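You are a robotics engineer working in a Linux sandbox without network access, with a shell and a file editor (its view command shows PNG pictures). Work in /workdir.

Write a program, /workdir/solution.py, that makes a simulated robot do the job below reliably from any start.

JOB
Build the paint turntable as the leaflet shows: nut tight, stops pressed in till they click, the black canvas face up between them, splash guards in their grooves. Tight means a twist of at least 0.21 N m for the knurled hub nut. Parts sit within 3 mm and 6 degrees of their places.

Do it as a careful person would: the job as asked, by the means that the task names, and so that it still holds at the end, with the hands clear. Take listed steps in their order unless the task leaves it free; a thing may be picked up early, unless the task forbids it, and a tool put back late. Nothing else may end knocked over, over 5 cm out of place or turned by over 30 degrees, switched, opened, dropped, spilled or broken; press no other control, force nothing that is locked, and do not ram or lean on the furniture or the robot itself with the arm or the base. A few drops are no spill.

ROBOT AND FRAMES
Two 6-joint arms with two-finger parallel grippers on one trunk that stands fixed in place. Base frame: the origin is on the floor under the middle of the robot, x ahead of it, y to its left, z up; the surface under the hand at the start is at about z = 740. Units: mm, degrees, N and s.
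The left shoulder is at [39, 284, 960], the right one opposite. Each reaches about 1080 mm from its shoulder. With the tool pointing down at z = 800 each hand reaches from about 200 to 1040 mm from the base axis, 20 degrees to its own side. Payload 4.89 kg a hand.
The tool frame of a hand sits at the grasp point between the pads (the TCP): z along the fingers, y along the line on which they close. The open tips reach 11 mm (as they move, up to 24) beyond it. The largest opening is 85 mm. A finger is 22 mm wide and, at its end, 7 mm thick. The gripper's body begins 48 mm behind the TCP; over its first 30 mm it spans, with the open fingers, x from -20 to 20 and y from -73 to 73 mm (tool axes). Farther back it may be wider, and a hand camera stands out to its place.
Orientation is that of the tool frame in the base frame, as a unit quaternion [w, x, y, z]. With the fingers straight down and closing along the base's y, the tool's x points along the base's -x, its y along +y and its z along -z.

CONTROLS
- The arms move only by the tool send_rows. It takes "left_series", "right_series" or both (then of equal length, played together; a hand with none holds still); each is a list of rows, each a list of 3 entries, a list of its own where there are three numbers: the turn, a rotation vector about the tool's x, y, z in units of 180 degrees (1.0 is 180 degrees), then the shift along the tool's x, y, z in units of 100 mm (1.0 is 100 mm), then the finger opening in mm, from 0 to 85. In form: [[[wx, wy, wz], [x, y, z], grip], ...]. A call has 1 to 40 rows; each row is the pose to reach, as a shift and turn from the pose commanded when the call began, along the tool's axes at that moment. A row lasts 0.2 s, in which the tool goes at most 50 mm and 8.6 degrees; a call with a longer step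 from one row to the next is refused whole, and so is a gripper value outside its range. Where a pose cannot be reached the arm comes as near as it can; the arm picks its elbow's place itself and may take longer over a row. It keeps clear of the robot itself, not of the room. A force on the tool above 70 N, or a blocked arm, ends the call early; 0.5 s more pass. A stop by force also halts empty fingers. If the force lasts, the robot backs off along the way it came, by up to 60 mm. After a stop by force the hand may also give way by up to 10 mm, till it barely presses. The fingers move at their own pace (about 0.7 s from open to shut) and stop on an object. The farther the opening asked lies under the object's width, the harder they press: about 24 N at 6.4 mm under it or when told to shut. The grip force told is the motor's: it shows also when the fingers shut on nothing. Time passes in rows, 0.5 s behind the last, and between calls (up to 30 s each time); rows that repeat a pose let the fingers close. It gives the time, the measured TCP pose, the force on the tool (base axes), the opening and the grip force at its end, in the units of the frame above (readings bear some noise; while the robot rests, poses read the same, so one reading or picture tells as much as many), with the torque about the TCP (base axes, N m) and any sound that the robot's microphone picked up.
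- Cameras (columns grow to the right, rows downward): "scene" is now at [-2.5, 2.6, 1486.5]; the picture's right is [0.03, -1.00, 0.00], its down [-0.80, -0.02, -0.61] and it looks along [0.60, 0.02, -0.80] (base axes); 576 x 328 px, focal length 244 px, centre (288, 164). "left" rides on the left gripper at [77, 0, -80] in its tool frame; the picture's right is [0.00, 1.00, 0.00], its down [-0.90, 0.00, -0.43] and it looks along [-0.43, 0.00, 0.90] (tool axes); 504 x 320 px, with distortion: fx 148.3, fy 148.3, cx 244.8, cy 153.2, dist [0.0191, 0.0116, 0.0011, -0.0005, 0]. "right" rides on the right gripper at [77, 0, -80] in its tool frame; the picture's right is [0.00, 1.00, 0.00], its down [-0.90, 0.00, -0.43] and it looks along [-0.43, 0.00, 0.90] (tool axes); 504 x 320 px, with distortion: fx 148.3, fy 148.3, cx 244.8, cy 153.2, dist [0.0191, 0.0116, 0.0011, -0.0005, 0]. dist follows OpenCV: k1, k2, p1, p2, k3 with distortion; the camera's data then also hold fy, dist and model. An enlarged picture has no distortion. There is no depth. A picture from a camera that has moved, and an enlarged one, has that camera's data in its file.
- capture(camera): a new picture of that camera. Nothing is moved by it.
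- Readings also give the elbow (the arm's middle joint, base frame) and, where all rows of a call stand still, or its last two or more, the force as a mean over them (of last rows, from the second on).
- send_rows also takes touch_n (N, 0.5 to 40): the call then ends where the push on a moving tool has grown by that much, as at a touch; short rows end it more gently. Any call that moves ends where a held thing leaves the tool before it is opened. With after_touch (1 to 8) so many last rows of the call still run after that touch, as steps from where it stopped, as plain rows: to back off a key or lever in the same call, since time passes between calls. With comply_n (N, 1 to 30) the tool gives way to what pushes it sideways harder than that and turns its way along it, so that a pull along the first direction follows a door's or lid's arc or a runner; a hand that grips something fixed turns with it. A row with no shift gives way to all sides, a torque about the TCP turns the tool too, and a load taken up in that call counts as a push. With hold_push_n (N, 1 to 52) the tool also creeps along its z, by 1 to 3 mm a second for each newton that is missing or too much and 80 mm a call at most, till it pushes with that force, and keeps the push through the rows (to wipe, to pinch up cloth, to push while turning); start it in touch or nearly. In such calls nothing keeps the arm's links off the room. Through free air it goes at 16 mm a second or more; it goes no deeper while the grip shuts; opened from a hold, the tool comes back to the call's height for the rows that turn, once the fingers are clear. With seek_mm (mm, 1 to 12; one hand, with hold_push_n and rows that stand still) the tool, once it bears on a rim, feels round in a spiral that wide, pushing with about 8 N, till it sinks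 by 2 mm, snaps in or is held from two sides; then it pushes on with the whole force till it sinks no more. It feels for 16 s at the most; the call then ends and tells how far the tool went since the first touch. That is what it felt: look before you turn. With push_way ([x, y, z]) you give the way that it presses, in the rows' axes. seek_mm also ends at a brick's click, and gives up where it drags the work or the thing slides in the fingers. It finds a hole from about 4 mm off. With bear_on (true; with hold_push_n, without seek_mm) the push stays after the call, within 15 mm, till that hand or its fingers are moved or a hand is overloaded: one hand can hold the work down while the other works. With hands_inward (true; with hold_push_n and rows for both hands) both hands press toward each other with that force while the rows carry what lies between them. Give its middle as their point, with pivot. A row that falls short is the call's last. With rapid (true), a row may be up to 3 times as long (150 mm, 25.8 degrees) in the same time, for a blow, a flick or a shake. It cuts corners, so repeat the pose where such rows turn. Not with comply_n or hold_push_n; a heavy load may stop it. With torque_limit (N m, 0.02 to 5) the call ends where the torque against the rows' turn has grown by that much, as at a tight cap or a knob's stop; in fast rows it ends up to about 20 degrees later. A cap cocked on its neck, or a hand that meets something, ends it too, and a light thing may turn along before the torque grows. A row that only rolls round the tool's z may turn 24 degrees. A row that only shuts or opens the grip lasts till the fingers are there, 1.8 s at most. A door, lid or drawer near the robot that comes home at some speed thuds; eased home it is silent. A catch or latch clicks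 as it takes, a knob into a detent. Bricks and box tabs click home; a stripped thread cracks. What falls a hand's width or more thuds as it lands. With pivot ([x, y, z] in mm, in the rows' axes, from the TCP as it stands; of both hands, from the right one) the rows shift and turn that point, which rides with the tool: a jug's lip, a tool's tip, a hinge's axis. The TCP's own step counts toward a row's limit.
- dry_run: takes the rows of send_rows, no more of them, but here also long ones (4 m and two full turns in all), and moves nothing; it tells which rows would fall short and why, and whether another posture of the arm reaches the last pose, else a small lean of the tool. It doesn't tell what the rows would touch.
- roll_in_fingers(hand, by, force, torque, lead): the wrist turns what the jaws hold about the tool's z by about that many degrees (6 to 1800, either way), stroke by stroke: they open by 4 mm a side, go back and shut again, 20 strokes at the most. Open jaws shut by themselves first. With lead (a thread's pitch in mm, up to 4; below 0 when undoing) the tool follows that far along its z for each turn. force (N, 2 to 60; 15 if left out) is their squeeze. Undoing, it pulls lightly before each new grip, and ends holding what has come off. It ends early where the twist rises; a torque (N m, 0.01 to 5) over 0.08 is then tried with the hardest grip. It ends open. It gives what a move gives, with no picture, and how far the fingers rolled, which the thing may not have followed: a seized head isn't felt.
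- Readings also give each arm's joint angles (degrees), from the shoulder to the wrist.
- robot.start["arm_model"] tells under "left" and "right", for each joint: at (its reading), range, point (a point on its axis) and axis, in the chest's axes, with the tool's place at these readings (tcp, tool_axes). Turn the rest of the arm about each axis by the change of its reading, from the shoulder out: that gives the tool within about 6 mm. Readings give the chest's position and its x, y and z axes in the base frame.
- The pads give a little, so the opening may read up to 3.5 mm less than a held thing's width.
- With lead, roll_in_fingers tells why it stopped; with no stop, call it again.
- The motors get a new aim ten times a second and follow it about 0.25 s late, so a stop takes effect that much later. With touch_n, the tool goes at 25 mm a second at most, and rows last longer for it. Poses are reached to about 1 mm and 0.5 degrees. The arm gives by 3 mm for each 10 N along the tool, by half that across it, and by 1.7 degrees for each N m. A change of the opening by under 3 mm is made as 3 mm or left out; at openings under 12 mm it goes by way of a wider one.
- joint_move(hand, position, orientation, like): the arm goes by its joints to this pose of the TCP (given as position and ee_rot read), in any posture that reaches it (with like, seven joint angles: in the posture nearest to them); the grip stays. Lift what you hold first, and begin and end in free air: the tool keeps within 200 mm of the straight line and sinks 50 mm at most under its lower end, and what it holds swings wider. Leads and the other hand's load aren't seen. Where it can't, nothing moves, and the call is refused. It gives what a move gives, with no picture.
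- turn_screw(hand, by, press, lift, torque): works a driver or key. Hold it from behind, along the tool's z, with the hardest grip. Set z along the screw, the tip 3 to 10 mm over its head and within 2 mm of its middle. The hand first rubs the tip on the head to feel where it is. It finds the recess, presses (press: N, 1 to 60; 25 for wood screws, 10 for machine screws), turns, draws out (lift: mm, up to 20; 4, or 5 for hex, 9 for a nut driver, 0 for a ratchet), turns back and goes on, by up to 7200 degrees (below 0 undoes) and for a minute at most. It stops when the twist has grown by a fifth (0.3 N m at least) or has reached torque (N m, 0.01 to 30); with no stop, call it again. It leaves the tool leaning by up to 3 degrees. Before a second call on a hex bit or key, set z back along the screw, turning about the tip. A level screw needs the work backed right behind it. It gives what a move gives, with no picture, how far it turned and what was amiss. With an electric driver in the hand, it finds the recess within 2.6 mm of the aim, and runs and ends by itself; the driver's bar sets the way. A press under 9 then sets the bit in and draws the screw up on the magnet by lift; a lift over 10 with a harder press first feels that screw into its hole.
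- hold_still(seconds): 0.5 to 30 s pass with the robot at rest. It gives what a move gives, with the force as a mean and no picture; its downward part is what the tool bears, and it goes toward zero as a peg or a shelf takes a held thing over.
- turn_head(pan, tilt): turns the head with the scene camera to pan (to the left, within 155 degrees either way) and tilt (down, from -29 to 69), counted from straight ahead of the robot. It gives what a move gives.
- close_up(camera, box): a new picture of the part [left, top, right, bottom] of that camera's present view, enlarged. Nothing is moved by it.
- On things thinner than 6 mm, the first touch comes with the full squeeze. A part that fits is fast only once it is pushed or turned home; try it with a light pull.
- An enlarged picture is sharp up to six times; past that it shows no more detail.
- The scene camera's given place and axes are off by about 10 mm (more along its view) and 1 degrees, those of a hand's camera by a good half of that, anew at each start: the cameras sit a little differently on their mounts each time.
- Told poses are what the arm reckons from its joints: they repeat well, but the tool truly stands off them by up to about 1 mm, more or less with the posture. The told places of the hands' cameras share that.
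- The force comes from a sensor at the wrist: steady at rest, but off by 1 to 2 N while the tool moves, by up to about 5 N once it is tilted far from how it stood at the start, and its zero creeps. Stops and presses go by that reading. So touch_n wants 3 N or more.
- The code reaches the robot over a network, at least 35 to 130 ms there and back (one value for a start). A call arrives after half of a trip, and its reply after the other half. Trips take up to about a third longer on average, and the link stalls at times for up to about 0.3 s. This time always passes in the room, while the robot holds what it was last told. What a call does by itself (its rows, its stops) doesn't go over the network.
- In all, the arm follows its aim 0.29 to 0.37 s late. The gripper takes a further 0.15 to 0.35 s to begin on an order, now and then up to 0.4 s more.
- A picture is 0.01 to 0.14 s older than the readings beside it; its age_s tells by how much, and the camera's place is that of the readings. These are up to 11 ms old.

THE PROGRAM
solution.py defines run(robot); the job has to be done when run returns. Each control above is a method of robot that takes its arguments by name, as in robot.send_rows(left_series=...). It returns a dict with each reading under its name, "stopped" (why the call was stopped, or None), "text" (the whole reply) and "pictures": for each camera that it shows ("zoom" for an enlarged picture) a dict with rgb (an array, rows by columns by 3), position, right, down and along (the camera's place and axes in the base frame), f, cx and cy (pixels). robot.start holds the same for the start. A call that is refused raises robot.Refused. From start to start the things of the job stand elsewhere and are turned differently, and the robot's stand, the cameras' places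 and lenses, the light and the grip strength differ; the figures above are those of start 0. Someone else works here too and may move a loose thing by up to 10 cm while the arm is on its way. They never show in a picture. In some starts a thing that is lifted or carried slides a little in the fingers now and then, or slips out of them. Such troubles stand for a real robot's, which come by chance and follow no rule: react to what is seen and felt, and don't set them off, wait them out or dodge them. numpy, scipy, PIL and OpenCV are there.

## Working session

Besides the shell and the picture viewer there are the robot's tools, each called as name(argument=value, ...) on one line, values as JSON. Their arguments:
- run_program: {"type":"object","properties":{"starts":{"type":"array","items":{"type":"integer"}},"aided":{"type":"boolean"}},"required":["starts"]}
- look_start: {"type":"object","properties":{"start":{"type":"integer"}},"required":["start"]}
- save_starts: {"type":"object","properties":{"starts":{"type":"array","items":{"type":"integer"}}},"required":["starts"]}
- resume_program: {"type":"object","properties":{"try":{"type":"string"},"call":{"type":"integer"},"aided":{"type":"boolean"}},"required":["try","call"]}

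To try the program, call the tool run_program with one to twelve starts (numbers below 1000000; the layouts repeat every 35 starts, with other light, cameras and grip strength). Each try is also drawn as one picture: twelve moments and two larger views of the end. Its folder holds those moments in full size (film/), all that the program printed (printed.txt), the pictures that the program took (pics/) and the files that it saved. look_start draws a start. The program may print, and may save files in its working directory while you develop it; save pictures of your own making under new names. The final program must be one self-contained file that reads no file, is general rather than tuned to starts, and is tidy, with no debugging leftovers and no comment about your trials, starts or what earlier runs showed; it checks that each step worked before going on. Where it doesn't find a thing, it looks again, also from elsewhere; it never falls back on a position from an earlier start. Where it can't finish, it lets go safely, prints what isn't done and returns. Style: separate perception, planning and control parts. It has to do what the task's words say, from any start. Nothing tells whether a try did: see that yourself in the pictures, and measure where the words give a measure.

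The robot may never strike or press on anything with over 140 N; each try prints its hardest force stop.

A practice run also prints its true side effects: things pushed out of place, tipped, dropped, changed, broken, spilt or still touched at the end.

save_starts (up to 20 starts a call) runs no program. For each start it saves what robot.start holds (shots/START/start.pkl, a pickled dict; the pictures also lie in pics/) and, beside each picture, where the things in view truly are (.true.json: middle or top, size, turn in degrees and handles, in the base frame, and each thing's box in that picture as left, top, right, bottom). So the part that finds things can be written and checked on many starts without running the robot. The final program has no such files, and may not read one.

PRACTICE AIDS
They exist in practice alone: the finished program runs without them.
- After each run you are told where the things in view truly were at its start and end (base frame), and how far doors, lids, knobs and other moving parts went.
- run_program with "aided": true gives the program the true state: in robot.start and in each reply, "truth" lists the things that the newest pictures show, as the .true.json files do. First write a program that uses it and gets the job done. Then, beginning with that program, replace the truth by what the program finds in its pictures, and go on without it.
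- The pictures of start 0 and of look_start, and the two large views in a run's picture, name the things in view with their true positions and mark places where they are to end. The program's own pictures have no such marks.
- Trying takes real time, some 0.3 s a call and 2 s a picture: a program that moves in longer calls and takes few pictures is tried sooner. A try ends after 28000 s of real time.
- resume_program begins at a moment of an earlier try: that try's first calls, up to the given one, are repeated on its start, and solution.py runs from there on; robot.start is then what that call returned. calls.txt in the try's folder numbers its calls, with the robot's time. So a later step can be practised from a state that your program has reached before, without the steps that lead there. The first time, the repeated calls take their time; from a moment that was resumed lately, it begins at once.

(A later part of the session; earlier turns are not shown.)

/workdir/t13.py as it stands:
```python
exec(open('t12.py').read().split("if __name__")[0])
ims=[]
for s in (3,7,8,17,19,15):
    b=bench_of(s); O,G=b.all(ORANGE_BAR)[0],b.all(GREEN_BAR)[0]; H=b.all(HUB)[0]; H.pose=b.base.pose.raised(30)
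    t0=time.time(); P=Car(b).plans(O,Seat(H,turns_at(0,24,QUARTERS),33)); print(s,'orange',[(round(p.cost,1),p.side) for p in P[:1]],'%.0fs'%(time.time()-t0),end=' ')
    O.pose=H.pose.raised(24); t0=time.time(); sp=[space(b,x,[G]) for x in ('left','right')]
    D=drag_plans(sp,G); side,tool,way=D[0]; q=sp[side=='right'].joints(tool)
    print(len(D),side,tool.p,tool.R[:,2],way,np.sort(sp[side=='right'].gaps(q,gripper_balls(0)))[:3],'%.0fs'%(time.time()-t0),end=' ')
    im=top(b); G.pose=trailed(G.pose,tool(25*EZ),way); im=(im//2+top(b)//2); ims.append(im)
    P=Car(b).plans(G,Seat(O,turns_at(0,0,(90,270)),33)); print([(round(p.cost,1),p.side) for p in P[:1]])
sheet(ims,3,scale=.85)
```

```bash
cd /workdir && cat src/g_control.py
```

```text
# ======================================================================================
# Control: the hands
# ======================================================================================

class Slipped(Setback):
    """The held thing has left the fingers."""


class Link:
    """The robot's calls and its latest readings."""

    def __init__(self, robot):
        self.robot, self.readings = robot, dict(robot.start)

    def call(self, name, **arguments):
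        try:
            reply = getattr(self.robot, name)(**arguments)
        except self.robot.Refused as refusal:
            raise Setback(f"{name} was refused: {refusal}") from refusal
        self.readings.update(reply)
        return reply

    def enlarge(self, camera, lens, place, points, margin):
        """A picture from a camera at a place, enlarged to show some points with a margin in mm round them."""
        q = place.inv()(points)
        depth, size = np.maximum(q[:, 2:], 30), vec(*lens["rgb"].shape[1::-1])
        pixels = vec(lens["cx"], lens["cy"]) + lens["f"] * q[:, :2] / depth
        pad = 1.25 * margin * lens["f"] / depth
        low, high = np.clip((pixels - pad).min(axis=0), 0, size), np.clip((pixels + pad).max(axis=0), 0, size)
        half = size / 2 * np.clip(((high - low) / size).max(), 1 / 6, 0.9)
        middle = np.clip((low + high) / 2, half + 0.01, size - half - 0.01)
        return self.call("close_up", camera=camera, box=[*map(float, middle - half), *map(float, middle + half)])[
            "pictures"]["zoom"]


def paced(path, step, turn):
    """Poses along path(t) for t up to 1, eased in and out, at most step and turn apart."""
    fine = np.linspace(0, 1, 25)
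    poses = [path(t) for t in fine]
    length = np.cumsum([0, *(1e-6 + (a.gap(b) / vec(step, turn)).max() for a, b in zip(poses, poses[1:]))])
    u = np.linspace(0, 1, 1 + math.ceil(1.5 * length[-1]))[1:]
    return [path(t) for t in np.interp((3 - 2 * u) * u * u * length[-1], length, fine)]


class Hand:
    """One arm with its gripper and camera. load is the thing it holds, hold that thing's pose in the tool frame."""

    def __init__(self, link, side):
        self.link, self.side, self.lens = link, side, link.readings["pictures"][side]
        self.grip, self.mount, self.brightness = 85.0, Pose(), None
        self.load = self.hold = self.empty_below = None

    def reading(self, name):
        return self.link.readings[f"{self.side}_{name}"]

    @property
    def pose(self):
        w, x, y, z = self.reading("ee_rot")
        return Pose(self.reading("position"), Rotation.from_quat([x, y, z, w]).as_matrix())

    @property
    def joints(self):
        read = np.delete(self.reading("joint angles"), 2)
        solved = solve_joints(self.side, self.pose, near_roll=read[5])
        return solved if solved is not None and np.abs(solved - read).max() < 8 else read

    @property
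    def width(self):
        return float(np.clip(self.reading("gripper_width"), 0, 85))

    def balls(self):
        """Balls in the tool frame that cover the gripper, as it is and as it is told to be, and its load."""
        if self.load:
            return hand_balls(round(self.width), self.load.shape, self.hold)
        return np.vstack([gripper_balls(opening) for opening in {round(self.width), round(self.grip)}])

    def rows(self, poses):
        here = self.pose.inv()
        return [[(rotvec_of(d.R) / 180).tolist(), (d.p / 100).tolist(), float(self.grip)]
                for d in (here @ pose for pose in poses)]

    def play(self, poses, **options):
        """Moves through the poses, a row each. Tells whether a touch that was asked for ended the move."""
        while poses:
            here = self.pose
            count = next((k for k, pose in enumerate(poses[:40]) if here.gap(pose)[1] > 165), 40)
            if np.any(here.gap(poses[0]) > vec(49, 8.4)):
                poses, count = paced(lambda t: here.toward(poses[0], t), 20, 4) + poses[1:], 1
            stopped = self.link.call("send_rows", **{f"{self.side}_series": self.rows(poses[:count])}, **options)["stopped"]
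            poses = poses[count:]
            if self.load:
                self.load.pose = self.pose @ self.hold
            if self.load and ("left the tool" in (stopped or "") or self.width < self.empty_below):
                self.load = None
                raise Slipped(f"what the {self.side} hand held slipped out")
            if stopped and "as much as was asked" in stopped:
                return True
            if stopped:
                raise Setback(stopped)
        return False

    def legs(self, poses, step, turn):
        ends = [self.pose, *poses]
        return [p for a, b in zip(ends, poses) for p in paced(functools.partial(a.toward, b), step, turn)]

    def go(self, *poses, step=30.0, turn=6.0):
        """Moves in straight lines."""
        self.play(self.legs(poses, step, turn))

    def sweep(self, stations, step, turn):
        """Moves by way of some joint angles."""
        poses = []
        for a, b in zip([self.joints, *stations], stations):
            poses += paced(lambda t: tool_pose(self.side, a + t * (b - a)), step, turn)
        self.play(poses)

    def settle(self, pose, within_mm=0.35, within_degrees=0.2):
        """Moves to a pose nearby and corrects what the arm fell short of it."""
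        for _ in range(4):
            if np.all(self.pose.gap(pose) < vec(within_mm, within_degrees)):
                return
            self.go(pose)
        if np.any(self.pose.gap(pose) > vec(3, 2)):
            raise Setback(f"the {self.side} hand does not get to {pose.p.round()}")

    def feel(self, pose, force, step=4.0):
        """Moves toward a pose till something pushes back; gives the way that was left, 0 without a touch."""
        here = self.pose
        count = 1 + int(max(here.gap(pose) / vec(step, 4.0)))
        touched = self.play([here.toward(pose, (k + 1) / count) for k in range(count)], touch_n=force)
        return max(0.0, (pose.p - self.pose.p) @ unit(pose.p - here.p)) if touched else 0.0

    def jaws(self, opening):
        self.grip = opening
        self.play([self.pose])

    def seize(self, thing, grasp):
        """Shuts the fingers on a thing; tells whether they hold it."""
        short = (thing.pose @ grasp.tool).inv()(self.pose.p) * vec(1, 0, 1)
        self.jaws(grasp.shut)
        if abs(self.width - grasp.width) < (grasp.width - grasp.shut) / 2 and self.reading("grasp_force") > 5:
            self.load, self.hold = thing, grasp.lifted.inv().shifted(-short)
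            self.empty_below, thing.parent = (grasp.width + grasp.shut) / 2, None
        return bool(self.load)

    def let_go(self, opening):
        self.load = None
        self.jaws(opening)

    def screw(self, travel, pitch, twist):
        """Turns what lies between the fingers down its thread; tells whether the twist was reached near its end."""
        turned, expected = 0.0, 360 * travel / pitch
        for _ in range(12):
            reply = self.link.call("roll_in_fingers", hand=self.side, by=float(np.clip(expected + 240 - turned, 360, 1800)),
                                   force=15, torque=twist, lead=pitch)
            self.grip, turned = self.width, turned + reply["fingers rolled"]
            if "torque asked" in (reply["stopped"] or "") and turned > expected - 480:
                return True
            if turned > expected + 1080:
                break
        return False

    def blockers(self):
        return [s.placed(self.pose) for s in gripper_blockers(self.width)]

    def look(self, points, margin):
        picture = self.link.enlarge(self.side, self.lens, self.pose @ HAND_CAMERA @ self.mount, points, margin)
        return View(picture, self.mount, self.blockers(), self.brightness)


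class Rig:
    """Both hands, moving among the things on the bench."""

    def __init__(self, robot):
        self.link, self.bench = Link(robot), Bench()
        self.hands = {side: Hand(self.link, side) for side in OTHER}

    def other(self, hand):
        return self.hands[OTHER[hand.side]]

    def space(self, hand, without=(), other_at=None):
        """The room of a hand, with the other one where it is or, if given, at another pose."""
        other = self.other(hand)
        q = other.joints if other_at is None else solve_joints(other.side, other_at)
        return Space(hand.side, self.bench.obstacles([hand.load, *without]), arm_balls(other.side, q, round(other.width)))

    def space_alone(self, hand, without=()):
        return self.space(hand, without, PARKED[OTHER[hand.side]])

    def travel(self, hand, goal):
        if np.all(hand.pose.gap(goal) < vec(2, 1)):
            return
        upside = hand.hold.R[:, 2] if hand.load else None
        stations = self.space(hand).route(hand.joints, goal, hand.balls(), upside)
        hand.sweep(stations, *((28, 4) if hand.load and hand.load.shape is CANVAS else (44, 7.8)))
        hand.settle(goal, 2.5, 1.2)

    def park(self, hand):
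        self.travel(hand, PARKED[hand.side])

    def give_room(self, hand):
        """Parks the other hand."""
        self.park(self.other(hand))

    def move_to_see(self, hand, tools, points, without=()):
        """Moves to the best of some tool poses for a view of the points."""
        carried = [s.placed(hand.hold) for s in hand.load.shape.solids] if hand.load else []
        space = self.space(hand)
        space.solid_list = self.bench.solids([hand.load, *without]) + self.other(hand).blockers()
        self.travel(hand, space.viewpoint(tools, points, hand.balls(), hand.width if hand.load else hand.grip, carried))

    def play_both(self, poses):
        """Moves both hands together through their poses."""
        reply = self.link.call("send_rows", **{f"{side}_series": self.hands[side].rows(poses[side]) for side in poses})
        if reply["stopped"]:
            raise Setback(reply["stopped"])
        return reply

    def press_both(self, tools, push):
        """From above, lowers both hands past their tool poses till each pushes so hard; gives their mean depth."""
        def lower(depths):
            return self.play_both({side: [tool.raised(-d) for d in depths] for side, tool in tools.items()})

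        lower([-15, -8, -4, -4, -4])
        for side, hand in self.hands.items():
            hand.settle(tools[side].raised(4))
        zero = {side: hand.reading("force")[2] for side, hand in self.hands.items()}
        lower([*np.arange(-3, 11.1, 1.0), 11, 11])
        for _ in range(3):
            pushes = [hand.reading("force")[2] - zero[side] for side, hand in self.hands.items()]
            depth = np.mean([tools[side].p[2] - hand.pose.p[2] for side, hand in self.hands.items()])
            if np.mean(pushes) > push - 2:
                break
            lower([depth + push / 3.3] * 4)
        lower([-2, -8, -25, -25])
        return depth
```

```bash
cd /workdir && cat src/h_look.py
```

```text
# ======================================================================================
# Perception with the moving cameras
# ======================================================================================

# how many there are of each part, and how high over the table each stands in its holder
STOCK = {GUARD: (4, 6), CANVAS: (1, 40), ORANGE_BAR: (1, 0), GREEN_BAR: (1, 0), HUB: (1, 0), STOP: (4, 14),
         WASHER: (2, 18), BEARING: (1, 0), NUT: (1, 0)}
FOUND, CONFIRMED = 0.6, 0.48
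SPINDLE_TIP, STUD_TIP = ring(5, SPINDLE_TOP)[::4, :3], ring(5, STUD_TOP)[::4, :3]
LUG_MARKS = np.vstack([STUD_TIP, ring(24, 30.5)[::7, :3]])
NOTCH_MARKS = outline(rectangle(22, 12), BAR_HEIGHT, 11.0)[:, :3]


class Missing(Exception):
    """Something that the job needs cannot be found or done."""


def best(fits):
    return max(fits, key=lambda fit: fit.merit, default=None)


class Lookout:
    """Finds the things, and keeps what the bench knows of them true."""

    def __init__(self, rig):
        self.rig, self.bench, self.link = rig, rig.bench, rig.link

    def look(self, hand, points, margin):
        view = hand.look(points, margin)
        view.blockers += self.rig.other(hand).blockers()
        return view

    def overview(self):
        """Finds the base, and the leaflet that faces it, roughly with the head's camera."""
        rough = vec(FREE, FREE, 15, 1.5, 1.5, FREE)
        for pan, tilt in ((-8, 48), (-28, 48), (12, 48), (-8, 36), (-8, 60)):
            self.link.call("turn_head", pan=pan, tilt=tilt)
            lens = self.link.call("capture", camera="scene")["pictures"]["scene"]
            camera = View(lens).camera
            middle = camera.p + camera.R[:, 2] * (TABLE_Z - camera.p[2]) / camera.R[2, 2]
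            view = View(self.link.enlarge("scene", lens, camera, middle[None] + 60 * EZ, 270))
            base = best(search(view, BASE, upright(*middle), 420, 45, 3, rough))
            if base and base.merit > FOUND and base.shown > 0.7:
                self.bench.base = Thing(BASE, base.pose.levelled().at_height(TABLE_Z))
                leaflet = best(search(view, LEAFLET, upright(*base.pose.p).shifted(-260 * EY), 200, 15, 4, rough,
                                      self.bench.solids()))
                if leaflet and leaflet.merit > 0.8 and leaflet.shown > 0.7:
                    self.bench.leaflet = Thing(LEAFLET, leaflet.pose.levelled().at_height(TABLE_Z))
                    return
        raise Missing("the base or the leaflet is not to be seen")

    def calibrate(self, hand):
        """Learns how the hand's camera sits on its mount, from views of the bare base from afar and from near."""
        base = self.bench.base
        self.rig.give_room(hand)
        hand.grip = 85.0
        for _ in range(4):
            try:
                far = [self.view_base(hand, yaw, aside) for yaw, aside in ((0, 95), (-90, -95))]
                hand.mount, pose, agreement = mount_error(far, base.pose)
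                base.pose = pose.levelled().at_height(TABLE_Z)
                near = [self.view_spindle(hand, yaw) for yaw in (-110, -20, 70)]
                mount, pose, agreement = mount_error(far + near, base.pose)
                if agreement > 0.7:
                    hand.mount, base.pose = mount, pose.levelled().at_height(TABLE_Z)
                    return
            except Setback as setback:
                print(f"calibrating again: {setback}")
            hand.mount = Pose()
        raise Missing(f"the {hand.side} camera's views of the base do not agree")

    def view_base(self, hand, yaw, aside):
        base = self.bench.base
        for margin, reach in ((15, 45), (110, 140), (15, 45), (110, 140), (15, 45)):
            corners = base.pose(np.array([(*c, POST_TOP + 1) for c in rectangle(125, 125)]))
            if margin < 50:
                self.rig.move_to_see(hand, poses_facing(base.pose.p + aside * heading(yaw + 90), 350, yaw)[:12], corners)
            view = self.look(hand, corners, margin)
            fit = best(f for dz in range(-28, 29, 8) for f in search(view, BASE, base.pose.raised(dz), reach,
                                                                     reach / 5, 1, UNSURE))
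            if fit and fit.merit > FOUND:
                base.pose = fit.pose.levelled().at_height(TABLE_Z)
                if margin < 50:
                    hand.brightness = view.brightness
                    return fit.matches[0]
        raise Setback("the base is not where it was seen")

    def view_spindle(self, hand, yaw):
        base = self.bench.base
        self.rig.travel(hand, tool_down(base.pose.p + 10 * heading(yaw) + 125 * EZ, yaw))
        view = self.look(hand, base.pose(SPINDLE_TIP), 12)
        fit = refine([view], BASE, base.pose, vec(5, 5, 0.5, 0.01, 0.01, 0.01))
        if fit.support < 0.7:
            raise Setback("the spindle is not where it was seen")
        return fit.matches[0]

    def measure_leaflet(self, hand):
        leaflet = self.bench.leaflet
        board = leaflet.pose(LEAFLET.edges[::6, :3])
        for distance, turn in ((470, 0), (520, 20), (520, -20)):
            tools = poses_facing(board.mean(axis=0), distance, leaflet.pose.yaw - 90 + turn, 48)
            self.rig.move_to_see(hand, tools[:12], board + 5 * leaflet.pose.R[:, 1])
            fit = best(search(self.look(hand, board, 35), LEAFLET, leaflet.pose, 60, 6, 3, vec(FREE, FREE, 2, 0.7, 0.7, FREE),
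                              self.bench.base.solids()))
            if fit and fit.merit > FOUND:
                leaflet.pose = fit.pose.levelled().at_height(TABLE_Z)
                return
        raise Missing("the leaflet is not where the head's camera saw it")

    def bench_views(self, hand):
        """Views of the table, one after the other: before and behind the base first, then all round it."""
        spots = [(-295, -40), (300, -40), (0, 120), (-295, -250), (-295, 130), (300, 130), (300, -200), (0, -100)]
        for yaw, (x, y) in itertools.product((0, -60), spots):
            point = self.bench.base.pose.p + vec(x, y, 0)
            area = point + np.array([(*c, 1) for c in rectangle(150, 200)])
            try:
                self.rig.move_to_see(hand, poses_facing(point, 350, yaw), point[None] + 130 * EZ)
            except Setback:
                continue
            yield self.look(hand, area, 0), point

    def sightings(self, view, shape, near, floor, reach, but=None):
        """Fits that could be a thing of this shape which is not yet known, or is the one thing left out."""
        others = self.bench.solids([but])
        fits = search(view, shape, upright(*near[:2], floor), reach, count=2 + STOCK[shape][0], others=others)
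        return [fit for fit in fits if fit.merit > FOUND and fit.shown > 0.5]

    def is_vacant(self, shape, pose, but=None):
        known = [s for t in (self.bench.base, self.bench.leaflet, *self.bench.things) if t is not but for s in t.solids()]
        inner = np.vstack([shape.spots, shape.core]) - 0.8 * EZ
        return Solids(known).distances(pose(inner)).min() > -0.5

    def take_stock(self, hand):
        """Finds all parts of the kit, looking from more and more places till none is missing."""
        seen = []

        def missing():
            return [shape for shape, (count, _) in STOCK.items() if len(self.bench.all(shape)) < count]

        for number, (view, point) in enumerate(self.bench_views(hand)):
            seen += [(fit, shape) for shape in missing()
                     for fit in self.sightings(view, shape, point, TABLE_Z + STOCK[shape][1], 340)]
            if number >= 2:
                for fit, shape in sorted(seen, key=lambda s: -s[0].merit * min(1.0, s[0].shown / 0.85)):
                    pose = fit.pose.levelled().at_height(TABLE_Z + STOCK[shape][1])
                    if shape in missing() and self.is_vacant(shape, pose) and self.is_in_sight(fit, shape):
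                        self.bench.things.append(Thing(shape, pose))
                if not missing():
                    self.bench.add_holders()
                    return
        raise Missing("not found: " + ", ".join(shape.name for shape in missing()))

    def is_in_sight(self, fit, shape):
        return fit.matches[0].view.shows(fit.pose(shape.spots), self.bench.solids()).mean() > 0.4

    def look_at(self, hand, points, margin):
        """A view of those of the points that the hand itself does not hide."""
        plain = unhidden((hand.pose @ HAND_CAMERA).p, points, hand.blockers())
        return self.look(hand, points[plain] if plain.sum() > 3 else points, margin)

    def sight(self, hand, thing, marks=None, reach=10.0, turn=8.0):
        """The pose of a level thing near where it is believed to be, from where the hand is; None if it is not there."""
        shape, others = thing.shape, self.bench.solids([thing])
        view = self.look_at(hand, thing.pose(shape.outline if marks is None else marks), reach)
        spread = np.r_[RESTING[:5], turn]
        fit = refine([view], shape, thing.pose, spread, others)
        if fit.merit < 0.7:
            fit = best([fit, *search(view, shape, thing.pose, reach, turn, 2, spread, others)])
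        return fit.pose.levelled().at_height(thing.pose.p[2]) if fit.merit > CONFIRMED else None

    def update(self, hand, thing, marks=None, reach=10.0, turn=8.0):
        """Corrects the place of a thing and of what it bears; tells whether it was seen."""
        pose = self.sight(hand, thing, marks, reach, turn)
        if pose:
            self.bench.move(thing, pose)
        return bool(pose)

    def sights_from_above(self, hand, thing, distance, reach=10.0, turn=8.0):
        """The poses in which a thing is seen from one side after the other."""
        points = thing.pose(thing.shape.outline)
        for yaw in (0, -70, 70):
            tools = poses_facing(points.mean(axis=0), distance, yaw * MIRROR[hand.side][1])
            self.rig.move_to_see(hand, tools, thing.pose(thing.shape.spots) + EZ, [thing])
            yield from filter(None, [self.sight(hand, thing, None, reach, turn)])

    def update_cross(self, hand):
        """Finds how the cross stands, which turns freely on the spindle."""
        (hub,), (orange,), (green,), (canvas,) = map(self.bench.all, (HUB, ORANGE_BAR, GREEN_BAR, CANVAS))
        guide = canvas if canvas.parent else green
        for _ in range(2):
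            for pose in self.sights_from_above(hand, guide, 235, 10, 30):
                self.bench.move(hub, pose @ guide.pose.inv() @ hub.pose)
                if guide is green and self.update(hand, orange):
                    self.bench.move(green, pose)
                return
            self.find_base(hand)
        raise Missing("the cross is not to be seen")

    def confirm(self, hand, thing):
        """Tells whether a thing is seen to lie where it was set down, and notes how."""
        looks = itertools.chain([self.sight(hand, thing)], self.sights_from_above(hand, thing, 150 + thing.shape.radius))
        for pose in filter(None, looks):
            if np.all(pose.gap(thing.pose) < vec(3.0, 6.0)):
                self.bench.move(thing, pose)
                return True
        return False

    def find_base(self, hand):
        """Looks for the base from above, after it was not where it had been."""
        base = self.bench.base
        for yaw in (0, -90, 60):
            corners = base.pose(np.array([(*c, POST_TOP + 1) for c in rectangle(125, 125)]))
            self.rig.move_to_see(hand, poses_facing(base.pose.p, 365, yaw), corners)
            others = self.bench.solids([base, *(t for t in self.bench.things if t.rides_on(base))])
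            fit = best(search(self.look(hand, corners, 100), BASE, base.pose, 140, 45, 3, RESTING, others))
            if fit and fit.support > CONFIRMED:
                self.bench.move(base, fit.pose.levelled().at_height(TABLE_Z))
                return
        raise Missing("the base is gone")

    def find_again(self, hand, thing):
        """Looks for a part round its last place, then all over the bench."""
        last, base = thing.pose.p.copy(), self.bench.base
        thing.parent, hand.grip = None, 85.0

        def views():
            for yaw in (0, -90, 90):
                point = vec(*last[:2], TABLE_Z)
                self.rig.move_to_see(hand, poses_facing(point, 300, yaw), point[None] + 120 * EZ, [thing])
                yield self.look(hand, point[None], 135), point
            yield from self.bench_views(hand)

        floors = {TABLE_Z, TABLE_Z + PLATE_TOP, TABLE_Z + STOCK[thing.shape][1]}
        for view, point in views():
            fits = []
            for floor in floors:
                for fit in self.sightings(view, thing.shape, point, floor, 280, thing):
                    on_base = np.abs(base.pose.inv()(fit.pose.p)[:2]).max() < 134
                    if on_base == (floor == TABLE_Z + PLATE_TOP) and self.is_vacant(thing.shape, fit.pose, thing):
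                        fits.append((fit.merit, floor, fit.pose))
            if fits:
                _, floor, pose = max(fits, key=lambda f: f[0])
                thing.pose = pose.levelled().at_height(floor)
                return
        raise Missing(f"the {thing.shape.name} is gone or lies so that it cannot be taken")

    def measure_load(self, hand):
        """Measures how the held thing sits in the fingers."""
        thing, tool = hand.load, hand.pose
        view = self.look_at(hand, thing.pose(thing.shape.outline), 8)
        spread = vec(4.0, 0.4, 2.0, 0.3, 4.0, 3.0 if thing.shape is HUB else 0.5)
        fit = refine([view], thing.shape, thing.pose, spread, (), 2.0, tool.R)
        if fit.merit < 0.65:
            guesses = (thing.pose.turned(tilt * tool.R[:, 1], tool(20 * EZ)).shifted(tool.R @ vec(x, 0, z))
                       for tilt in (0, 6, -6, 14, -14) for x in (0, 3, -3) for z in (0, 3, 7))
            fit = best([fit, *(refine([view], thing.shape, g, spread, (), 2.5, tool.R) for g in guesses)])
        if fit.merit < CONFIRMED:
            raise Setback(f"the {thing.shape.name} does not sit in the fingers as it should")
        thing.pose, hand.hold = fit.pose, tool.inv() @ fit.pose

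    def watch_load(self, hand):
        """Measures with the other hand's camera how a flat thing, held level by its faces, sits in the fingers."""
        thing = hand.load
        pose = next(self.sights_from_above(self.rig.other(hand), thing, 235, 25, 30), None)
        if not pose:
            raise Setback(f"the {thing.shape.name} does not sit in the fingers as it should")
        thing.pose, hand.hold = pose, hand.pose.inv() @ pose
```

```bash
cd /workdir && cat src/i_carry.py src/j_job.py
```

```text
# ======================================================================================
# Control: taking things and setting them on their seats
# ======================================================================================

# offsets tried when a thing does not go in: along its x and y, and about its z
NUDGES = [vec(0, 0, 0), vec(0, 0, 0), vec(0, 1, 0), vec(0, -1, 0), vec(1, 0, 0), vec(-1, 0, 0), vec(0, 0, 1),
          vec(0, 0, -1), vec(0, 0, 0)]
CRAMPED = 4.5


class Lost(Setback):
    """A thing is not where it was believed to be."""


class Carrier:
    """Moves single things, checking each stage."""

    def __init__(self, rig, lookout):
        self.rig, self.lookout, self.bench = rig, lookout, rig.bench

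    def spaces(self, thing):
        return [self.rig.space_alone(hand, [thing]) for hand in self.rig.hands.values()]

    def plans(self, thing, seat):
        return grasp_plans(self.spaces(thing), thing, seat)

    def mount(self, thing, seat):
        """Gets a thing onto its seat, beginning anew after a setback."""
        for _ in range(6):
            hand = None
            try:
                hand, plan = self.reach_for(thing, seat)
                origin = Seat(Thing(thing.shape, thing.pose), [Pose()], LIFT_FREE.get(thing.shape, 0.0))
                self.take(hand, thing, plan.grasp)
                try:
                    self.set_down(hand, plan.grasp, seat, plan.place)
                except Setback as setback:
                    if hand.load:
                        print(f"putting the {thing.shape.name} back: {setback}")
                        self.set_down(hand, plan.grasp, origin, origin.parent.pose)
                    raise
                if not self.lookout.confirm(self.witness(hand, thing), thing):
                    raise Lost(f"the {thing.shape.name} is not on its seat")
                thing.parent = seat.parent
                return
            except (Lost, Slipped) as setback:
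                print(f"looking for the {thing.shape.name}: {setback}")
                self.lookout.find_again(hand, thing)
            except Setback as setback:
                print(f"taking the {thing.shape.name} again: {setback}")
                if hand and hand.load:
                    break
        raise Missing(f"the {thing.shape.name} cannot be mounted")

    def witness(self, hand, thing):
        """The hand whose camera can see a thing that this hand has hold of."""
        return self.rig.other(hand) if thing.shape is CANVAS else hand

    def reach_for(self, thing, seat):
        """Brings a hand before the thing, by the best plan to which there is a free path."""
        plans = self.plans(thing, seat)
        for _ in range(3):
            if thing.shape not in (ORANGE_BAR, GREEN_BAR) or any(plan.cost < CRAMPED for plan in plans):
                break
            self.draw_nearer(thing)
            plans = self.plans(thing, seat)
        for plan in plans:
            hand = self.rig.hands[plan.side]
            try:
                self.rig.give_room(hand)
                hand.grip = plan.grasp.wide
                self.rig.travel(hand, thing.pose @ plan.grasp.tool.shifted(plan.grasp.back))
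                return hand, plan
            except NoWay:
                continue
        raise Missing(f"no hand can get at the {thing.shape.name}")

    def draw_nearer(self, bar):
        """Draws a bar over the table, with shut fingertips on its end, to where there is more room."""
        for side, tool, way in drag_plans(self.spaces(bar), bar)[:30]:
            hand, in_bar = self.rig.hands[side], bar.pose.inv() @ tool
            try:
                self.rig.give_room(hand)
                hand.grip = 0.0
                self.rig.travel(hand, tool.raised(35))
            except NoWay:
                continue
            if self.lookout.update(hand, bar):
                tool = bar.pose @ in_bar
                hand.go(tool.raised(35))
                if hand.feel(tool.raised(-4), 3.0, 2.0):
                    pressed = hand.pose.raised(-1.8)
                    hand.go(pressed, pressed.shifted(way), step=8)
                    bar.pose = bar.pose.shifted(way).toward(trailed(bar.pose, bar.pose(in_bar.p), way), 0.5)
                hand.go(hand.pose.raised(35), step=12)
            if not self.lookout.update(hand, bar, reach=30, turn=30):
                self.lookout.find_again(hand, bar)
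            return

    def take(self, hand, thing, grasp):
        """From before a thing: looks at it, takes hold of it and lifts it free."""
        if self.witness(hand, thing) is hand and not self.lookout.update(hand, thing, reach=12):
            raise Lost("it is not where it was seen")
        tool, space = thing.pose @ grasp.tool, self.rig.space(hand, [thing])
        before, path = tool.shifted(thing.pose.R @ grasp.back), way_out(space, thing, grasp)
        if not path or space.line_cost([tool, before], gripper_balls(grasp.wide), -2.0) == math.inf:
            raise Setback("there is no room for the fingers")
        hand.settle(before)
        if hand.feel(tool, 5.0) < 2.0:
            hand.settle(tool, 0.8, 0.5)
            hand.seize(thing, grasp)
        if not hand.load:
            hand.jaws(grasp.wide)
            hand.go(before, step=12)
            raise Lost("the fingers did not get round it")
        hand.go(*path, step=8 if thing.shape is CANVAS else 14)

    def aim(self, hand, seat, place):
        """Brings the held thing just over its seat, as both are seen now; gives the seat's place."""
        thing = hand.load

        def over_seat(clearance):
            return seat.nearest(place).raised(seat.entry + clearance) @ hand.hold.inv()

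        for _ in range(3):
            if seat.marks is None:
                break
            marks = seat.parent.pose(seat.marks)
            self.rig.move_to_see(hand, poses_around(over_seat(22)), marks + 0.5 * EZ)
            if self.lookout.update(hand, seat.parent, seat.marks, turn=seat.turn):
                break
            self.lookout.find_base(hand)
        else:
            raise Setback(f"the {seat.parent.shape.name} is not to be seen")
        self.rig.travel(hand, over_seat(12))
        if self.witness(hand, thing) is hand:
            self.lookout.measure_load(hand)
        else:
            self.lookout.watch_load(hand)
        return seat.nearest(place)

    def set_down(self, hand, grasp, seat, place):
        """Lowers the held thing onto its seat, lets go and draws back."""
        thing = hand.load
        for nudge in NUDGES:
            place = self.aim(hand, seat, place)
            tool = place @ upright(*nudge[:2], 0, nudge[2] * min(1.5, 50 / thing.shape.radius)) @ hand.hold.inv()
            hand.settle(tool.raised(seat.entry + 3))
            if self.lower(hand, tool, grasp, seat):
                hand.let_go(grasp.release)
                thing.pose = place
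                hand.go(hand.pose.shifted(place.R @ grasp.back), step=14)
                return
            hand.go(tool.raised(seat.entry + 12), step=12)
        raise Setback(f"the {thing.shape.name} does not go onto its seat")

    def lower(self, hand, tool, grasp, seat):
        """Lowers the held thing from over its seat; tells whether it got there."""
        if hand.load.shape is STOP and seat.marks is not None:
            hand.feel(tool, 4.0, 1.5)
            return self.is_level(hand, seat)
        if seat.entry > 20 and hand.feel(tool.raised(seat.entry - 7), 3.0, 1.5):
            return False
        if grasp.drop:
            return hand.feel(tool.raised(grasp.drop), 3.0, 2.5) < 1.5
        if hand.feel(tool.raised(5), 6.0, 3.0):
            return False
        return hand.feel(tool.raised(-2.5), 3.5, 1.5) < 5.0

    def is_level(self, hand, seat):
        """Tells whether the parent still lies as it did: a peg that misses its hole tips the cross without a force."""
        pose = self.lookout.sight(hand, seat.parent, seat.marks, turn=seat.turn)
        return bool(pose) and np.linalg.norm(pose(seat.marks) - seat.parent.pose(seat.marks), axis=1).mean() < 1.5
# ======================================================================================
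# The job, step by step as the leaflet shows it
# ======================================================================================

NUT_TWIST, STOP_PUSH = 0.3, 27.0


class Job:
    def __init__(self, robot):
        self.rig = Rig(robot)
        self.bench, self.lookout = self.rig.bench, Lookout(self.rig)
        self.carrier = Carrier(self.rig, self.lookout)
        self.left, self.right = self.rig.hands["left"], self.rig.hands["right"]

    def steps(self):
        return [("find the kit", self.survey), ("lay the first washer on the base", self.first_washer),
                ("put on the thrust bearing", self.bearing), ("put on the hub", self.hub),
                ("lay in the orange arm", self.orange_arm), ("lay the green arm across it", self.green_arm),
                ("lay on the second washer", self.second_washer), ("put on the nut", self.nut),
                ("tighten the nut", self.tighten_nut), ("put in the stops", self.stops),
                ("press the stops home", self.press_stops), ("lay in the canvas", self.canvas),
                ("square the cross to the base", self.square_cross), ("put in the splash guards", self.guards)]

    def the(self, shape):
        return self.bench.all(shape)[0]

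    def loose(self, shape):
        """One of this kind that is not mounted yet."""
        return min((t for t in self.bench.all(shape) if not t.parent), key=lambda t: t.pose.p[1] - t.pose.p[0])

    def bars(self):
        return [self.the(ORANGE_BAR), self.the(GREEN_BAR)]

    def survey(self):
        for hand in (self.right, self.left):
            hand.go(hand.pose.at_height(max(PARKED[hand.side].p[2], hand.pose.p[2])))
            hand.sweep([solve_joints(hand.side, PARKED[hand.side])], 44, 7.8)
        self.lookout.overview()
        self.lookout.calibrate(self.left)
        self.lookout.measure_leaflet(self.left)
        self.lookout.calibrate(self.right)
        self.rig.give_room(self.left)
        self.lookout.take_stock(self.left)

    def on_spindle(self, shape, poses):
        entry = SPINDLE_TOP - poses[0].p[2]
        self.carrier.mount(self.loose(shape), Seat(self.bench.base, poses, entry, SPINDLE_TIP, 0.3))

    def on_stud(self, shape, parent, poses, marks, turn):
        entry = self.the(HUB).pose.p[2] + STUD_TOP - (parent.pose @ poses[0]).p[2]
        self.carrier.mount(self.loose(shape), Seat(parent, poses, entry, marks, turn))

    def first_washer(self):
        self.on_spindle(WASHER, turns_at(0, PLATE_TOP))

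    def bearing(self):
        self.on_spindle(BEARING, turns_at(0, PLATE_TOP + WASHER.height))

    def hub(self):
        self.on_spindle(HUB, turns_at(0, PLATE_TOP + WASHER.height + BEARING.height, QUARTERS))

    def orange_arm(self):
        self.on_stud(ORANGE_BAR, self.the(HUB), turns_at(0, HUB_DECK, QUARTERS), LUG_MARKS, 8)

    def green_arm(self):
        self.on_stud(GREEN_BAR, self.the(ORANGE_BAR), turns_at(0, 0, (90, 270)), NOTCH_MARKS, 8)

    def second_washer(self):
        self.on_stud(WASHER, self.the(HUB), turns_at(0, HUB_DECK + BAR_HEIGHT), STUD_TIP, 0.3)

    def nut(self):
        self.on_stud(NUT, self.the(HUB), turns_at(0, STUD_TOP - 8), STUD_TIP, 0.3)

    def straddle_bar(self, hand, options, opening):
        """Puts the fingers on either side of a bar's end, at the first of some tool poses to which there is a way."""
        self.rig.give_room(hand)
        hand.grip = opening
        for tool in options:
            try:
                self.rig.travel(hand, tool.raised(40))
            except NoWay:
                continue
            if hand.feel(tool, 4.0, 3.0) > 3:
                hand.go(tool.raised(40))
                raise Setback("the fingers did not get round the cross arm")
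            return tool
        raise Setback("there is no way to the cross arm")

    def tighten_nut(self):
        """The left hand keeps the cross from turning while the right one runs the nut down."""
        nut, holder, turner = self.the(NUT), self.left, self.right
        tight = self.the(HUB).pose.p[2] + HUB_DECK + BAR_HEIGHT + WASHER.height
        self.rig.give_room(holder)
        self.lookout.update_cross(holder)
        over_nut = tips_at(nut.pose(3.5 * EZ), tool_down(EZ), 46)
        space = self.rig.space(holder, other_at=over_nut)
        holds = [straddle(end, 85, lean, 32) for end in bar_ends(self.bars()) for lean in (45, 55, 35)]
        self.straddle_bar(holder, cheapest(holds, lambda t: space.line_cost([t, t.raised(40)], gripper_balls(32))), 32)
        turner.grip = 46.0
        self.rig.travel(turner, over_nut.raised(40))
        if not self.lookout.update(turner, nut):
            raise Setback("the nut is not to be seen")
        over_nut = tips_at(nut.pose(3.5 * EZ), tool_down(EZ), 46)
        turner.settle(over_nut.raised(40))
        is_tight = turner.feel(over_nut, 5.0) < 2 and turner.screw(nut.pose.p[2] - tight, NUT_PITCH, NUT_TWIST)
        turner.go(turner.pose.raised(40), over_nut.raised(40))
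        if is_tight:
            nut.pose = nut.pose.at_height(tight)
            is_tight = self.lookout.confirm(turner, nut)
        self.rig.park(turner)
        holder.go(holder.pose.raised(40))
        if not is_tight:
            raise Setback("the nut did not come tight")

    def stops(self):
        self.rig.give_room(self.left)
        self.lookout.update_cross(self.left)
        for bar, x in itertools.product(self.bars(), (STOP_CIRCLE, -STOP_CIRCLE)):
            seat = Seat(bar, turns_at(x, BAR_HEIGHT + 3), 7, ring(10, BAR_HEIGHT, x)[::4, :3], 1.0)
            self.carrier.mount(self.loose(STOP), seat)

    def cross_turned(self, angle, plan):
        """What a planner gives if the cross were turned by an angle."""
        hub = self.the(HUB)
        pose = hub.pose
        self.bench.move(hub, pose.turned(angle * EZ))
        result = plan()
        self.bench.move(hub, pose)
        return result

    def turn_cross(self, angle, tolerance):
        """Turns the cross by one of its ends."""
        hand, hub = self.left, self.the(HUB)
        goal = hub.pose.yaw + angle
        for _ in range(4):
            angle = wrap(goal - hub.pose.yaw)
            if abs(angle) < tolerance:
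                return
            rotor = [t for t in self.bench.things if t.rides_on(hub)]
            space, sweep = self.rig.space_alone(hand, rotor), angle + math.copysign(1.2, angle)

            def arc(tool, count):
                return [tool.turned(a * EZ, hub.pose.p) for a in np.linspace(0, sweep, count)]

            ends = cheapest([straddle(end, 94, 0, 36) for end in bar_ends(self.bars())],
                            lambda tool: space.line_cost(arc(tool, 4), gripper_balls(36)))
            tool = self.straddle_bar(hand, ends, 36)
            hand.jaws(28)
            hand.play(paced(lambda t: tool.turned(t * sweep * EZ, hub.pose.p), 6, 3))
            hand.jaws(36)
            hand.go(hand.pose.raised(45), step=12)
            self.bench.move(hub, hub.pose.turned(angle * EZ))
            self.lookout.update_cross(hand)
        raise Setback("the cross does not stay as it is turned")

    def press_stops(self):
        """Presses opposite stops together, one with each hand, so that the cross does not tip."""
        for bar in self.bars():
            pair = [stop for stop in self.bench.all(STOP) if stop.parent is bar]

            def plan():
                spaces = [self.rig.space_alone(hand) for hand in (self.left, self.right)]
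                return pressing_poses(spaces, [stop.pose(STOP.height * EZ) for stop in pair])

            if plan()[1] is None:
                self.turn_cross(min((45, -45), key=lambda angle: self.cross_turned(angle, plan)[0]), 6)
            tools = plan()[1]
            if tools is None:
                raise Setback("the hands cannot get at two opposite stops")
            for hand in (self.left, self.right):
                hand.grip = 0.0
                self.rig.travel(hand, tools[hand.side].raised(25))
            depth = self.rig.press_both(tools, STOP_PUSH)
            for stop in pair:
                stop.pose = stop.pose.at_height(bar.pose.p[2] + BAR_HEIGHT)
            self.rig.park(self.right)
            self.lookout.update_cross(self.left)

    def canvas(self):
        canvas, hub = self.the(CANVAS), self.the(HUB)
        seat = Seat(hub, turns_at(0, HUB_DECK + BAR_HEIGHT + 10, QUARTERS), 14)
        self.rig.give_room(self.left)
        pose = next(self.lookout.sights_from_above(self.left, canvas, 235, 20), None)
        if pose:
            canvas.pose = pose
        else:
            self.lookout.find_again(self.left, canvas)

        def cost():
            return min((plan.cost for plan in self.carrier.plans(canvas, seat)), default=math.inf)

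        self.turn_cross(min(range(-45, 45, 15), key=lambda angle: self.cross_turned(angle, cost) + abs(angle) / 90), 4)
        self.rig.give_room(self.right)
        self.lookout.update_cross(self.right)
        self.carrier.mount(canvas, seat)

    def square_cross(self):
        self.turn_cross(wrap(self.bench.base.pose.yaw - self.the(CANVAS).pose.yaw, 90), 2.5)

    def guards(self):
        for side in QUARTERS:
            frame = upright(0, 0, 0, side)
            grooves = frame(np.vstack([ring(4, POST_TOP, GROOVE, y)[::4, :3] for y in (114, -114)]))
            poses = [frame @ pose for pose in turns_at(GROOVE, PLATE_TOP, (90, 270))]
            self.carrier.mount(self.loose(GUARD), Seat(self.bench.base, poses, POST_TOP - PLATE_TOP, grooves, 2.0))

    def withdraw(self):
        for hand in (self.left, self.right):
            self.rig.park(hand)


def run(robot):
    job = Job(robot)
    steps = job.steps()
    try:
        while steps:
            steps[0][1]()
            steps.pop(0)
    except (Missing, Setback) as reason:
        print(f"Stopped: {reason}. Not done: {'; '.join(name for name, _ in steps)}.")
    job.withdraw()
```

```bash
cd /workdir && cat dev.py t7.py ed.py dev_tail.py
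```

```text
import glob,json,os,sys,time
exec(''.join(open('src/'+f).read() for f in sorted(os.listdir('src')) if f[0] in 'abcdef'))
np.set_printoptions(precision=2,suppress=True,linewidth=160)
def pic(p):
    d=json.load(open(p[:-4]+'.json')); d['rgb']=cv2.imread(p)[:,:,::-1].copy(); return d
CAM=Pose((77,0,-80),np.c_[[0,1,0],[-.9037,0,-.4282],[-.4282,0,.9037]])
def hand_view(p,w=85,corr=Pose()):
    v=View(pic(p),corr); tool=v.told@CAM.inv(); v.tool=tool; v.blockers=[s.placed(tool) for s in gripper_blockers(w)]; return v
def draw(view,items,scale=2):
    im=cv2.resize((view.rgb[:,:,::-1]*255).astype('u1'),None,fx=scale,fy=scale,interpolation=cv2.INTER_CUBIC)
    for shape,pose,*o in items:
        m=Match(view,shape,pose,o[0] if o else [],1.5)
        for p,off,w in zip(view.project(pose(m.points)),m.offsets,m.weights):
            good=w>.5 and abs(off)<1.2
            cv2.circle(im,tuple(int(round((c+.5)*scale*4-2)) for c in p),4,(0,255,255) if good else (255,0,255),-1,cv2.LINE_AA,2)
    return im
def sheet(ims,cols,out='v/a.png',scale=1):
    h=max(i.shape[0] for i in ims); w=max(i.shape[1] for i in ims); M=np.zeros((-(-len(ims)//cols)*h,cols*w,3),'u1')
    for k,i in enumerate(ims): M[k//cols*h:k//cols*h+i.shape[0],k%cols*w:k%cols*w+i.shape[1]]=i
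    cv2.imwrite(out,cv2.resize(M,None,fx=scale,fy=scale,interpolation=cv2.INTER_AREA))
from truth_list import truth
def T(s,name): return [t for t in truth(s%35) if name in t['name']]
def survey_pics(s): return sorted(glob.glob(f'runs/021_start{s}/pics/*.png'))[-17:]
STARTS=[0,1,5,8,9,12,15,17,45]
exec(open('dev.py').read()); exec(''.join(open('src/'+f).read() for f in sorted(os.listdir('src')) if f[0] in 'ghij'))
LEAF={0:(707,-256,0),1:(710,-256,0),5:(655,-250,1.8),8:(754,-245,-4),9:(702,-250,-1.5),12:(698,-250,.4),15:(735,-250,-2.7),17:(748,-248,0),10:(707,-250,0),3:(676,-247,.8)}
def bench_of(s):
    b=Bench(); t=T(s,'primed')[0]['centre']; ox,oy=t[0]-1025,t[1]-20
    def th(shape,x,y,z,yaw=0): b.things.append(Thing(shape,upright(x,y,z,yaw))); return b.things[-1]
    t=T(s,'turntable base')[0]; b.base=Thing(BASE,upright(*t['centre'][:2],740,wrap(t['yaw'],90)))
    x,y,a=LEAF.get(s,(707,-252,0)); b.leaflet=Thing(LEAFLET,upright(x+ox,y+oy,740,a))
    for y in (71,-1): th(WASHER,891+ox,y+oy,758)
    for x in (496,442,388,334): th(STOP,x+ox,85+oy,754)
    for y in (-103,-138,-173,-208): th(GUARD,410+ox,y+oy,746)
    th(CANVAS,1025+ox,20+oy,780)
    for sh,n in ((BEARING,'bearing'),(HUB,'turntable hub'),(NUT,'nut'),(ORANGE_BAR,'orange'),(GREEN_BAR,'green')):
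        t=T(s,n)[0]; th(sh,*t['centre'][:2],740,t['yaw'])
    b.add_holders(); return b
def space(b,side,without=()):
    o='left' if side=='right' else 'right'
    return Space(side,b.obstacles(without),arm_balls(o,solve_joints(o,PARKED[o]),85))
class Car:
  def __init__(s,b): s.b=b
  def plans(s,thing,seat): return grasp_plans([space(s.b,x,[thing]) for x in ('left','right')],thing,seat)
  def mount(s,thing,seat):
    b=s.b; P=s.plans(thing,seat)
    if not P: print('  !!',thing.shape.name,'NO PLAN',end=''); thing.pose=seat.places()[0]; thing.parent=seat.parent; return
    c,side,g,place=P[0]; sp=space(b,side,[thing]); tool=thing.pose@g.tool; out=way_out(sp,thing,g); body=hand_balls(g.width,thing.shape,g.lifted.inv())
    above=place.raised(seat.entry+12)@g.lifted
    try:
        r0=space(b,sp.side).route(solve_joints(sp.side,PARKED[sp.side]),tool.shifted(thing.pose.R@g.back),hand_balls(g.wide))
        r1=sp.route(sp.joints(out[-1]),above,body,g.lifted.R[2]); n='%d/%d'%(len(r0),len(r1))
    except Setback as e: n='!!'+str(e)
    lean=math.degrees(math.acos(min(1,-tool.R[2,2])))
    if side=='right' or c>4 or n[0]=='!' or out[0].gap(out[1])[0] or lean>1: print(' | %s %s c%.1f l%d %s%s'%(thing.shape.name[:3],sp.side[0],c,lean,n,' slide' if out[0].gap(out[1])[0] else ''),end='')
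    if thing.shape is CANVAS: print(' yaw %d->%d cross %d j5 %d %d'%(bearing_of(tool.R[:,2]),bearing_of(above.R[:,2]),wrap(place.yaw,90),sp.joints(tool)[4],sp.joints(above)[4]),end='')
    thing.pose=place; thing.parent=seat.parent
if __name__=='__main__':
  for s in [int(a) for a in sys.argv[1:]] or [0,1,2,3,5,6,7,8,9,10,11,12,13,14,15,16,17,18,19]:
    b=bench_of(s); print(s,end=''); t0=time.time(); j=Job.__new__(Job); j.bench=b; j.carrier=Car(b)
    for f in (j.first_washer,j.bearing,j.hub,j.orange_arm,j.green_arm,j.second_washer,j.nut): f()
    for bar,x in itertools.product(j.bars(),(82,-82)): j.carrier.mount(j.loose(STOP),Seat(bar,turns_at(x,17),7))
    for bar in j.bars():
        pair=[x for x in b.all(STOP) if x.parent is bar]
        plan=lambda: pressing_poses([space(b,x) for x in ('left','right')],[x.pose(24*EZ) for x in pair])
        print(' | press',round(bar.pose.yaw),[round(j.cross_turned(a,plan)[0],1) for a in (0,45,-45)],end='')
    C,hub=j.the(CANVAS),j.the(HUB); seat=Seat(hub,turns_at(0,48,QUARTERS),14)
    cs={a:j.cross_turned(a,lambda:min((p.cost for p in j.carrier.plans(C,seat)),default=math.inf)) for a in range(-45,45,15)}
    print(' |',[round(float(c),1) for c in cs.values()],end=''); a=min(cs,key=cs.get); b.move(hub,hub.pose.turned(a*EZ)); j.carrier.mount(C,seat); b.move(hub,hub.pose.turned(-a*EZ))
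    j.guards()
    print('  %.0fs'%(time.time()-t0),flush=True)
def sub(path,*pairs):
    s=open(path).read()
    for a,b in zip(pairs[::2],pairs[1::2]):
        assert s.count(a)==1,(path,s.count(a),a[:80])
        s=s.replace(a,b)
    open(path,'w').write(s)
def between(path,start,end,new):
    s=open(path).read(); i=s.index(start); j=len(s) if end is None else s.index(end,i)
    open(path,'w').write(s[:i]+new+s[j:])
def run(robot):
    rig=Rig(robot); look=Lookout(rig); L,R=rig.hands['left'],rig.hands['right']
    np.set_printoptions(precision=2,suppress=True,linewidth=160)
    t=[x for x in robot.start['truth'] if 'primed' in x['name']][0]
    c=t.get('centre') or t.get('middle') or t.get('top')
    for h in (R,L):
        h.go(h.pose.at_height(max(1130,h.pose.p[2])))
        h.sweep([solve_joints(h.side,PARKED[h.side])],44,7.8)
    b=rig.bench
    try: look.overview()
    except Missing as e: print(e)
    if b.leaflet: print('rough',b.base.pose.p,b.base.pose.yaw,b.leaflet.pose.p,b.leaflet.pose.yaw)
    b.leaflet=Thing(LEAFLET,upright(712+c[0]-1025,-255+c[1]-20,740))
    if not b.base:
        t=[x for x in robot.start['truth'] if 'turntable base' in x['name']][0]; c=t.get('centre') or t.get('middle') or t.get('top')
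        b.base=Thing(BASE,upright(c[0]+10,c[1]-10,740))
    look.calibrate(L); print('cal',L.mount.p.tolist(),rotvec_of(L.mount.R).tolist(),b.base.pose.p,b.base.pose.yaw)
    P=b.leaflet.pose
    for p,d,yaw,lean,m in (((0,-70,135),470,-90,48,200),((0,-70,135),470,-60,40,200),((0,-70,135),470,-120,40,200),((330,-100,80),450,-90,45,200),((330,-150,80),400,-50,35,200),((-220,-150,100),400,-90,30,200),((0,-300,200),450,-90,30,250)):
        try: rig.move_to_see(L,poses_facing(P(p),d,yaw,lean),P(p)[None]+150*EZ); L.look(P(p)[None],m)
        except Setback as e: print(e)
    look.take_stock(L); print([(t.shape.name[:5],*t.pose.p[:2].round().tolist()) for t in b.things])
    look.calibrate(R); print('cal',R.mount.p,rotvec_of(R.mount.R),b.base.pose.p,b.base.pose.yaw, rig.link.readings['time_s'])
```

```bash
cd /workdir && sed -i '1s/split("if __name__")/split("\\nif __name__")/' t13.py && sed -i '1s/split("if __name__")/split("\\nif __name__")/' t12.py && time python3 t13.py
```

```text
3 orange [(np.float64(1.4), 'right')] 2s 51 right [ 967.51 -270.79  771.44] [ 0.26 -0.46 -0.85] [-55.    95.26   0.  ] [ 7.9  21.84 26.34] 5s [(np.float64(1.7), 'right')]
7 orange [(np.float64(1.4), 'right')] 2s 42 right [ 933.96 -244.04  771.44] [ 0.14 -0.51 -0.85] [-75.  129.9   0. ] [ 7.9  25.27 29.77] 4s [(np.float64(1.6), 'right')]
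8 orange [(np.float64(1.3), 'left')] 1s Traceback (most recent call last):
  File "/workdir/t13.py", line 7, in <module>
    D=drag_plans(sp,G); side,tool,way=D[0]; q=sp[side=='right'].joints(tool)
                                      ~^^^
IndexError: list index out of range

real	0m16.119s
user	0m16.171s
sys	0m0.096s
```

```bash
cd /workdir && python3 t12.py
```

```text
3 orang [ 936. -162.] 15 [(18, (15.8, 10)), (118, (33.9, 10))]
3 green [1064. -268.] 9 [(0, None), (78, (-8.0, 1))]
7 orang [ 916. -123.] 5 [(62, (40.2, 10)), (116, (43.9, 34))]
7 green [1027. -241.] -170 [(0, None), (96, (-21.8, 1))]
8 orang [946. -49.] -18 [(80, (25.3, 13)), (94, (25.3, 13))]
8 green [1045. -185.] -167 [(0, None), (78, (-37.6, 1))]
11 orang [979. -82.] -8 [(52, (29.0, 34)), (92, (18.0, 1))]
11 green [ 942. -172.] -161 [(6, (-13.9, 1)), (120, (-15.7, 1))]
15 orang [966.  73.] 19 [(90, (13.1, 34)), (64, (-5.4, 10))]
15 green [960. -87.] -81 [(28, (30.8, 34)), (50, (-59.0, 2))]
17 orang [992. -19.] -159 [(38, (14.0, 34)), (76, (13.6, 1))]
17 green [1073. -174.] 172 [(0, None), (54, (-19.9, 1))]
19 orang [1024.  -31.] 173 [(46, (11.3, 34)), (52, (11.3, 34))]
19 green [1026. -151.] -175 [(0, None), (80, (0.5, 1))]
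9 orang [1003. -178.] 156 [(18, (17.0, 34)), (88, (23.6, 1))]
9 green [ 977. -343.] 109 [(0, None), (108, (26.5, 1))]
```

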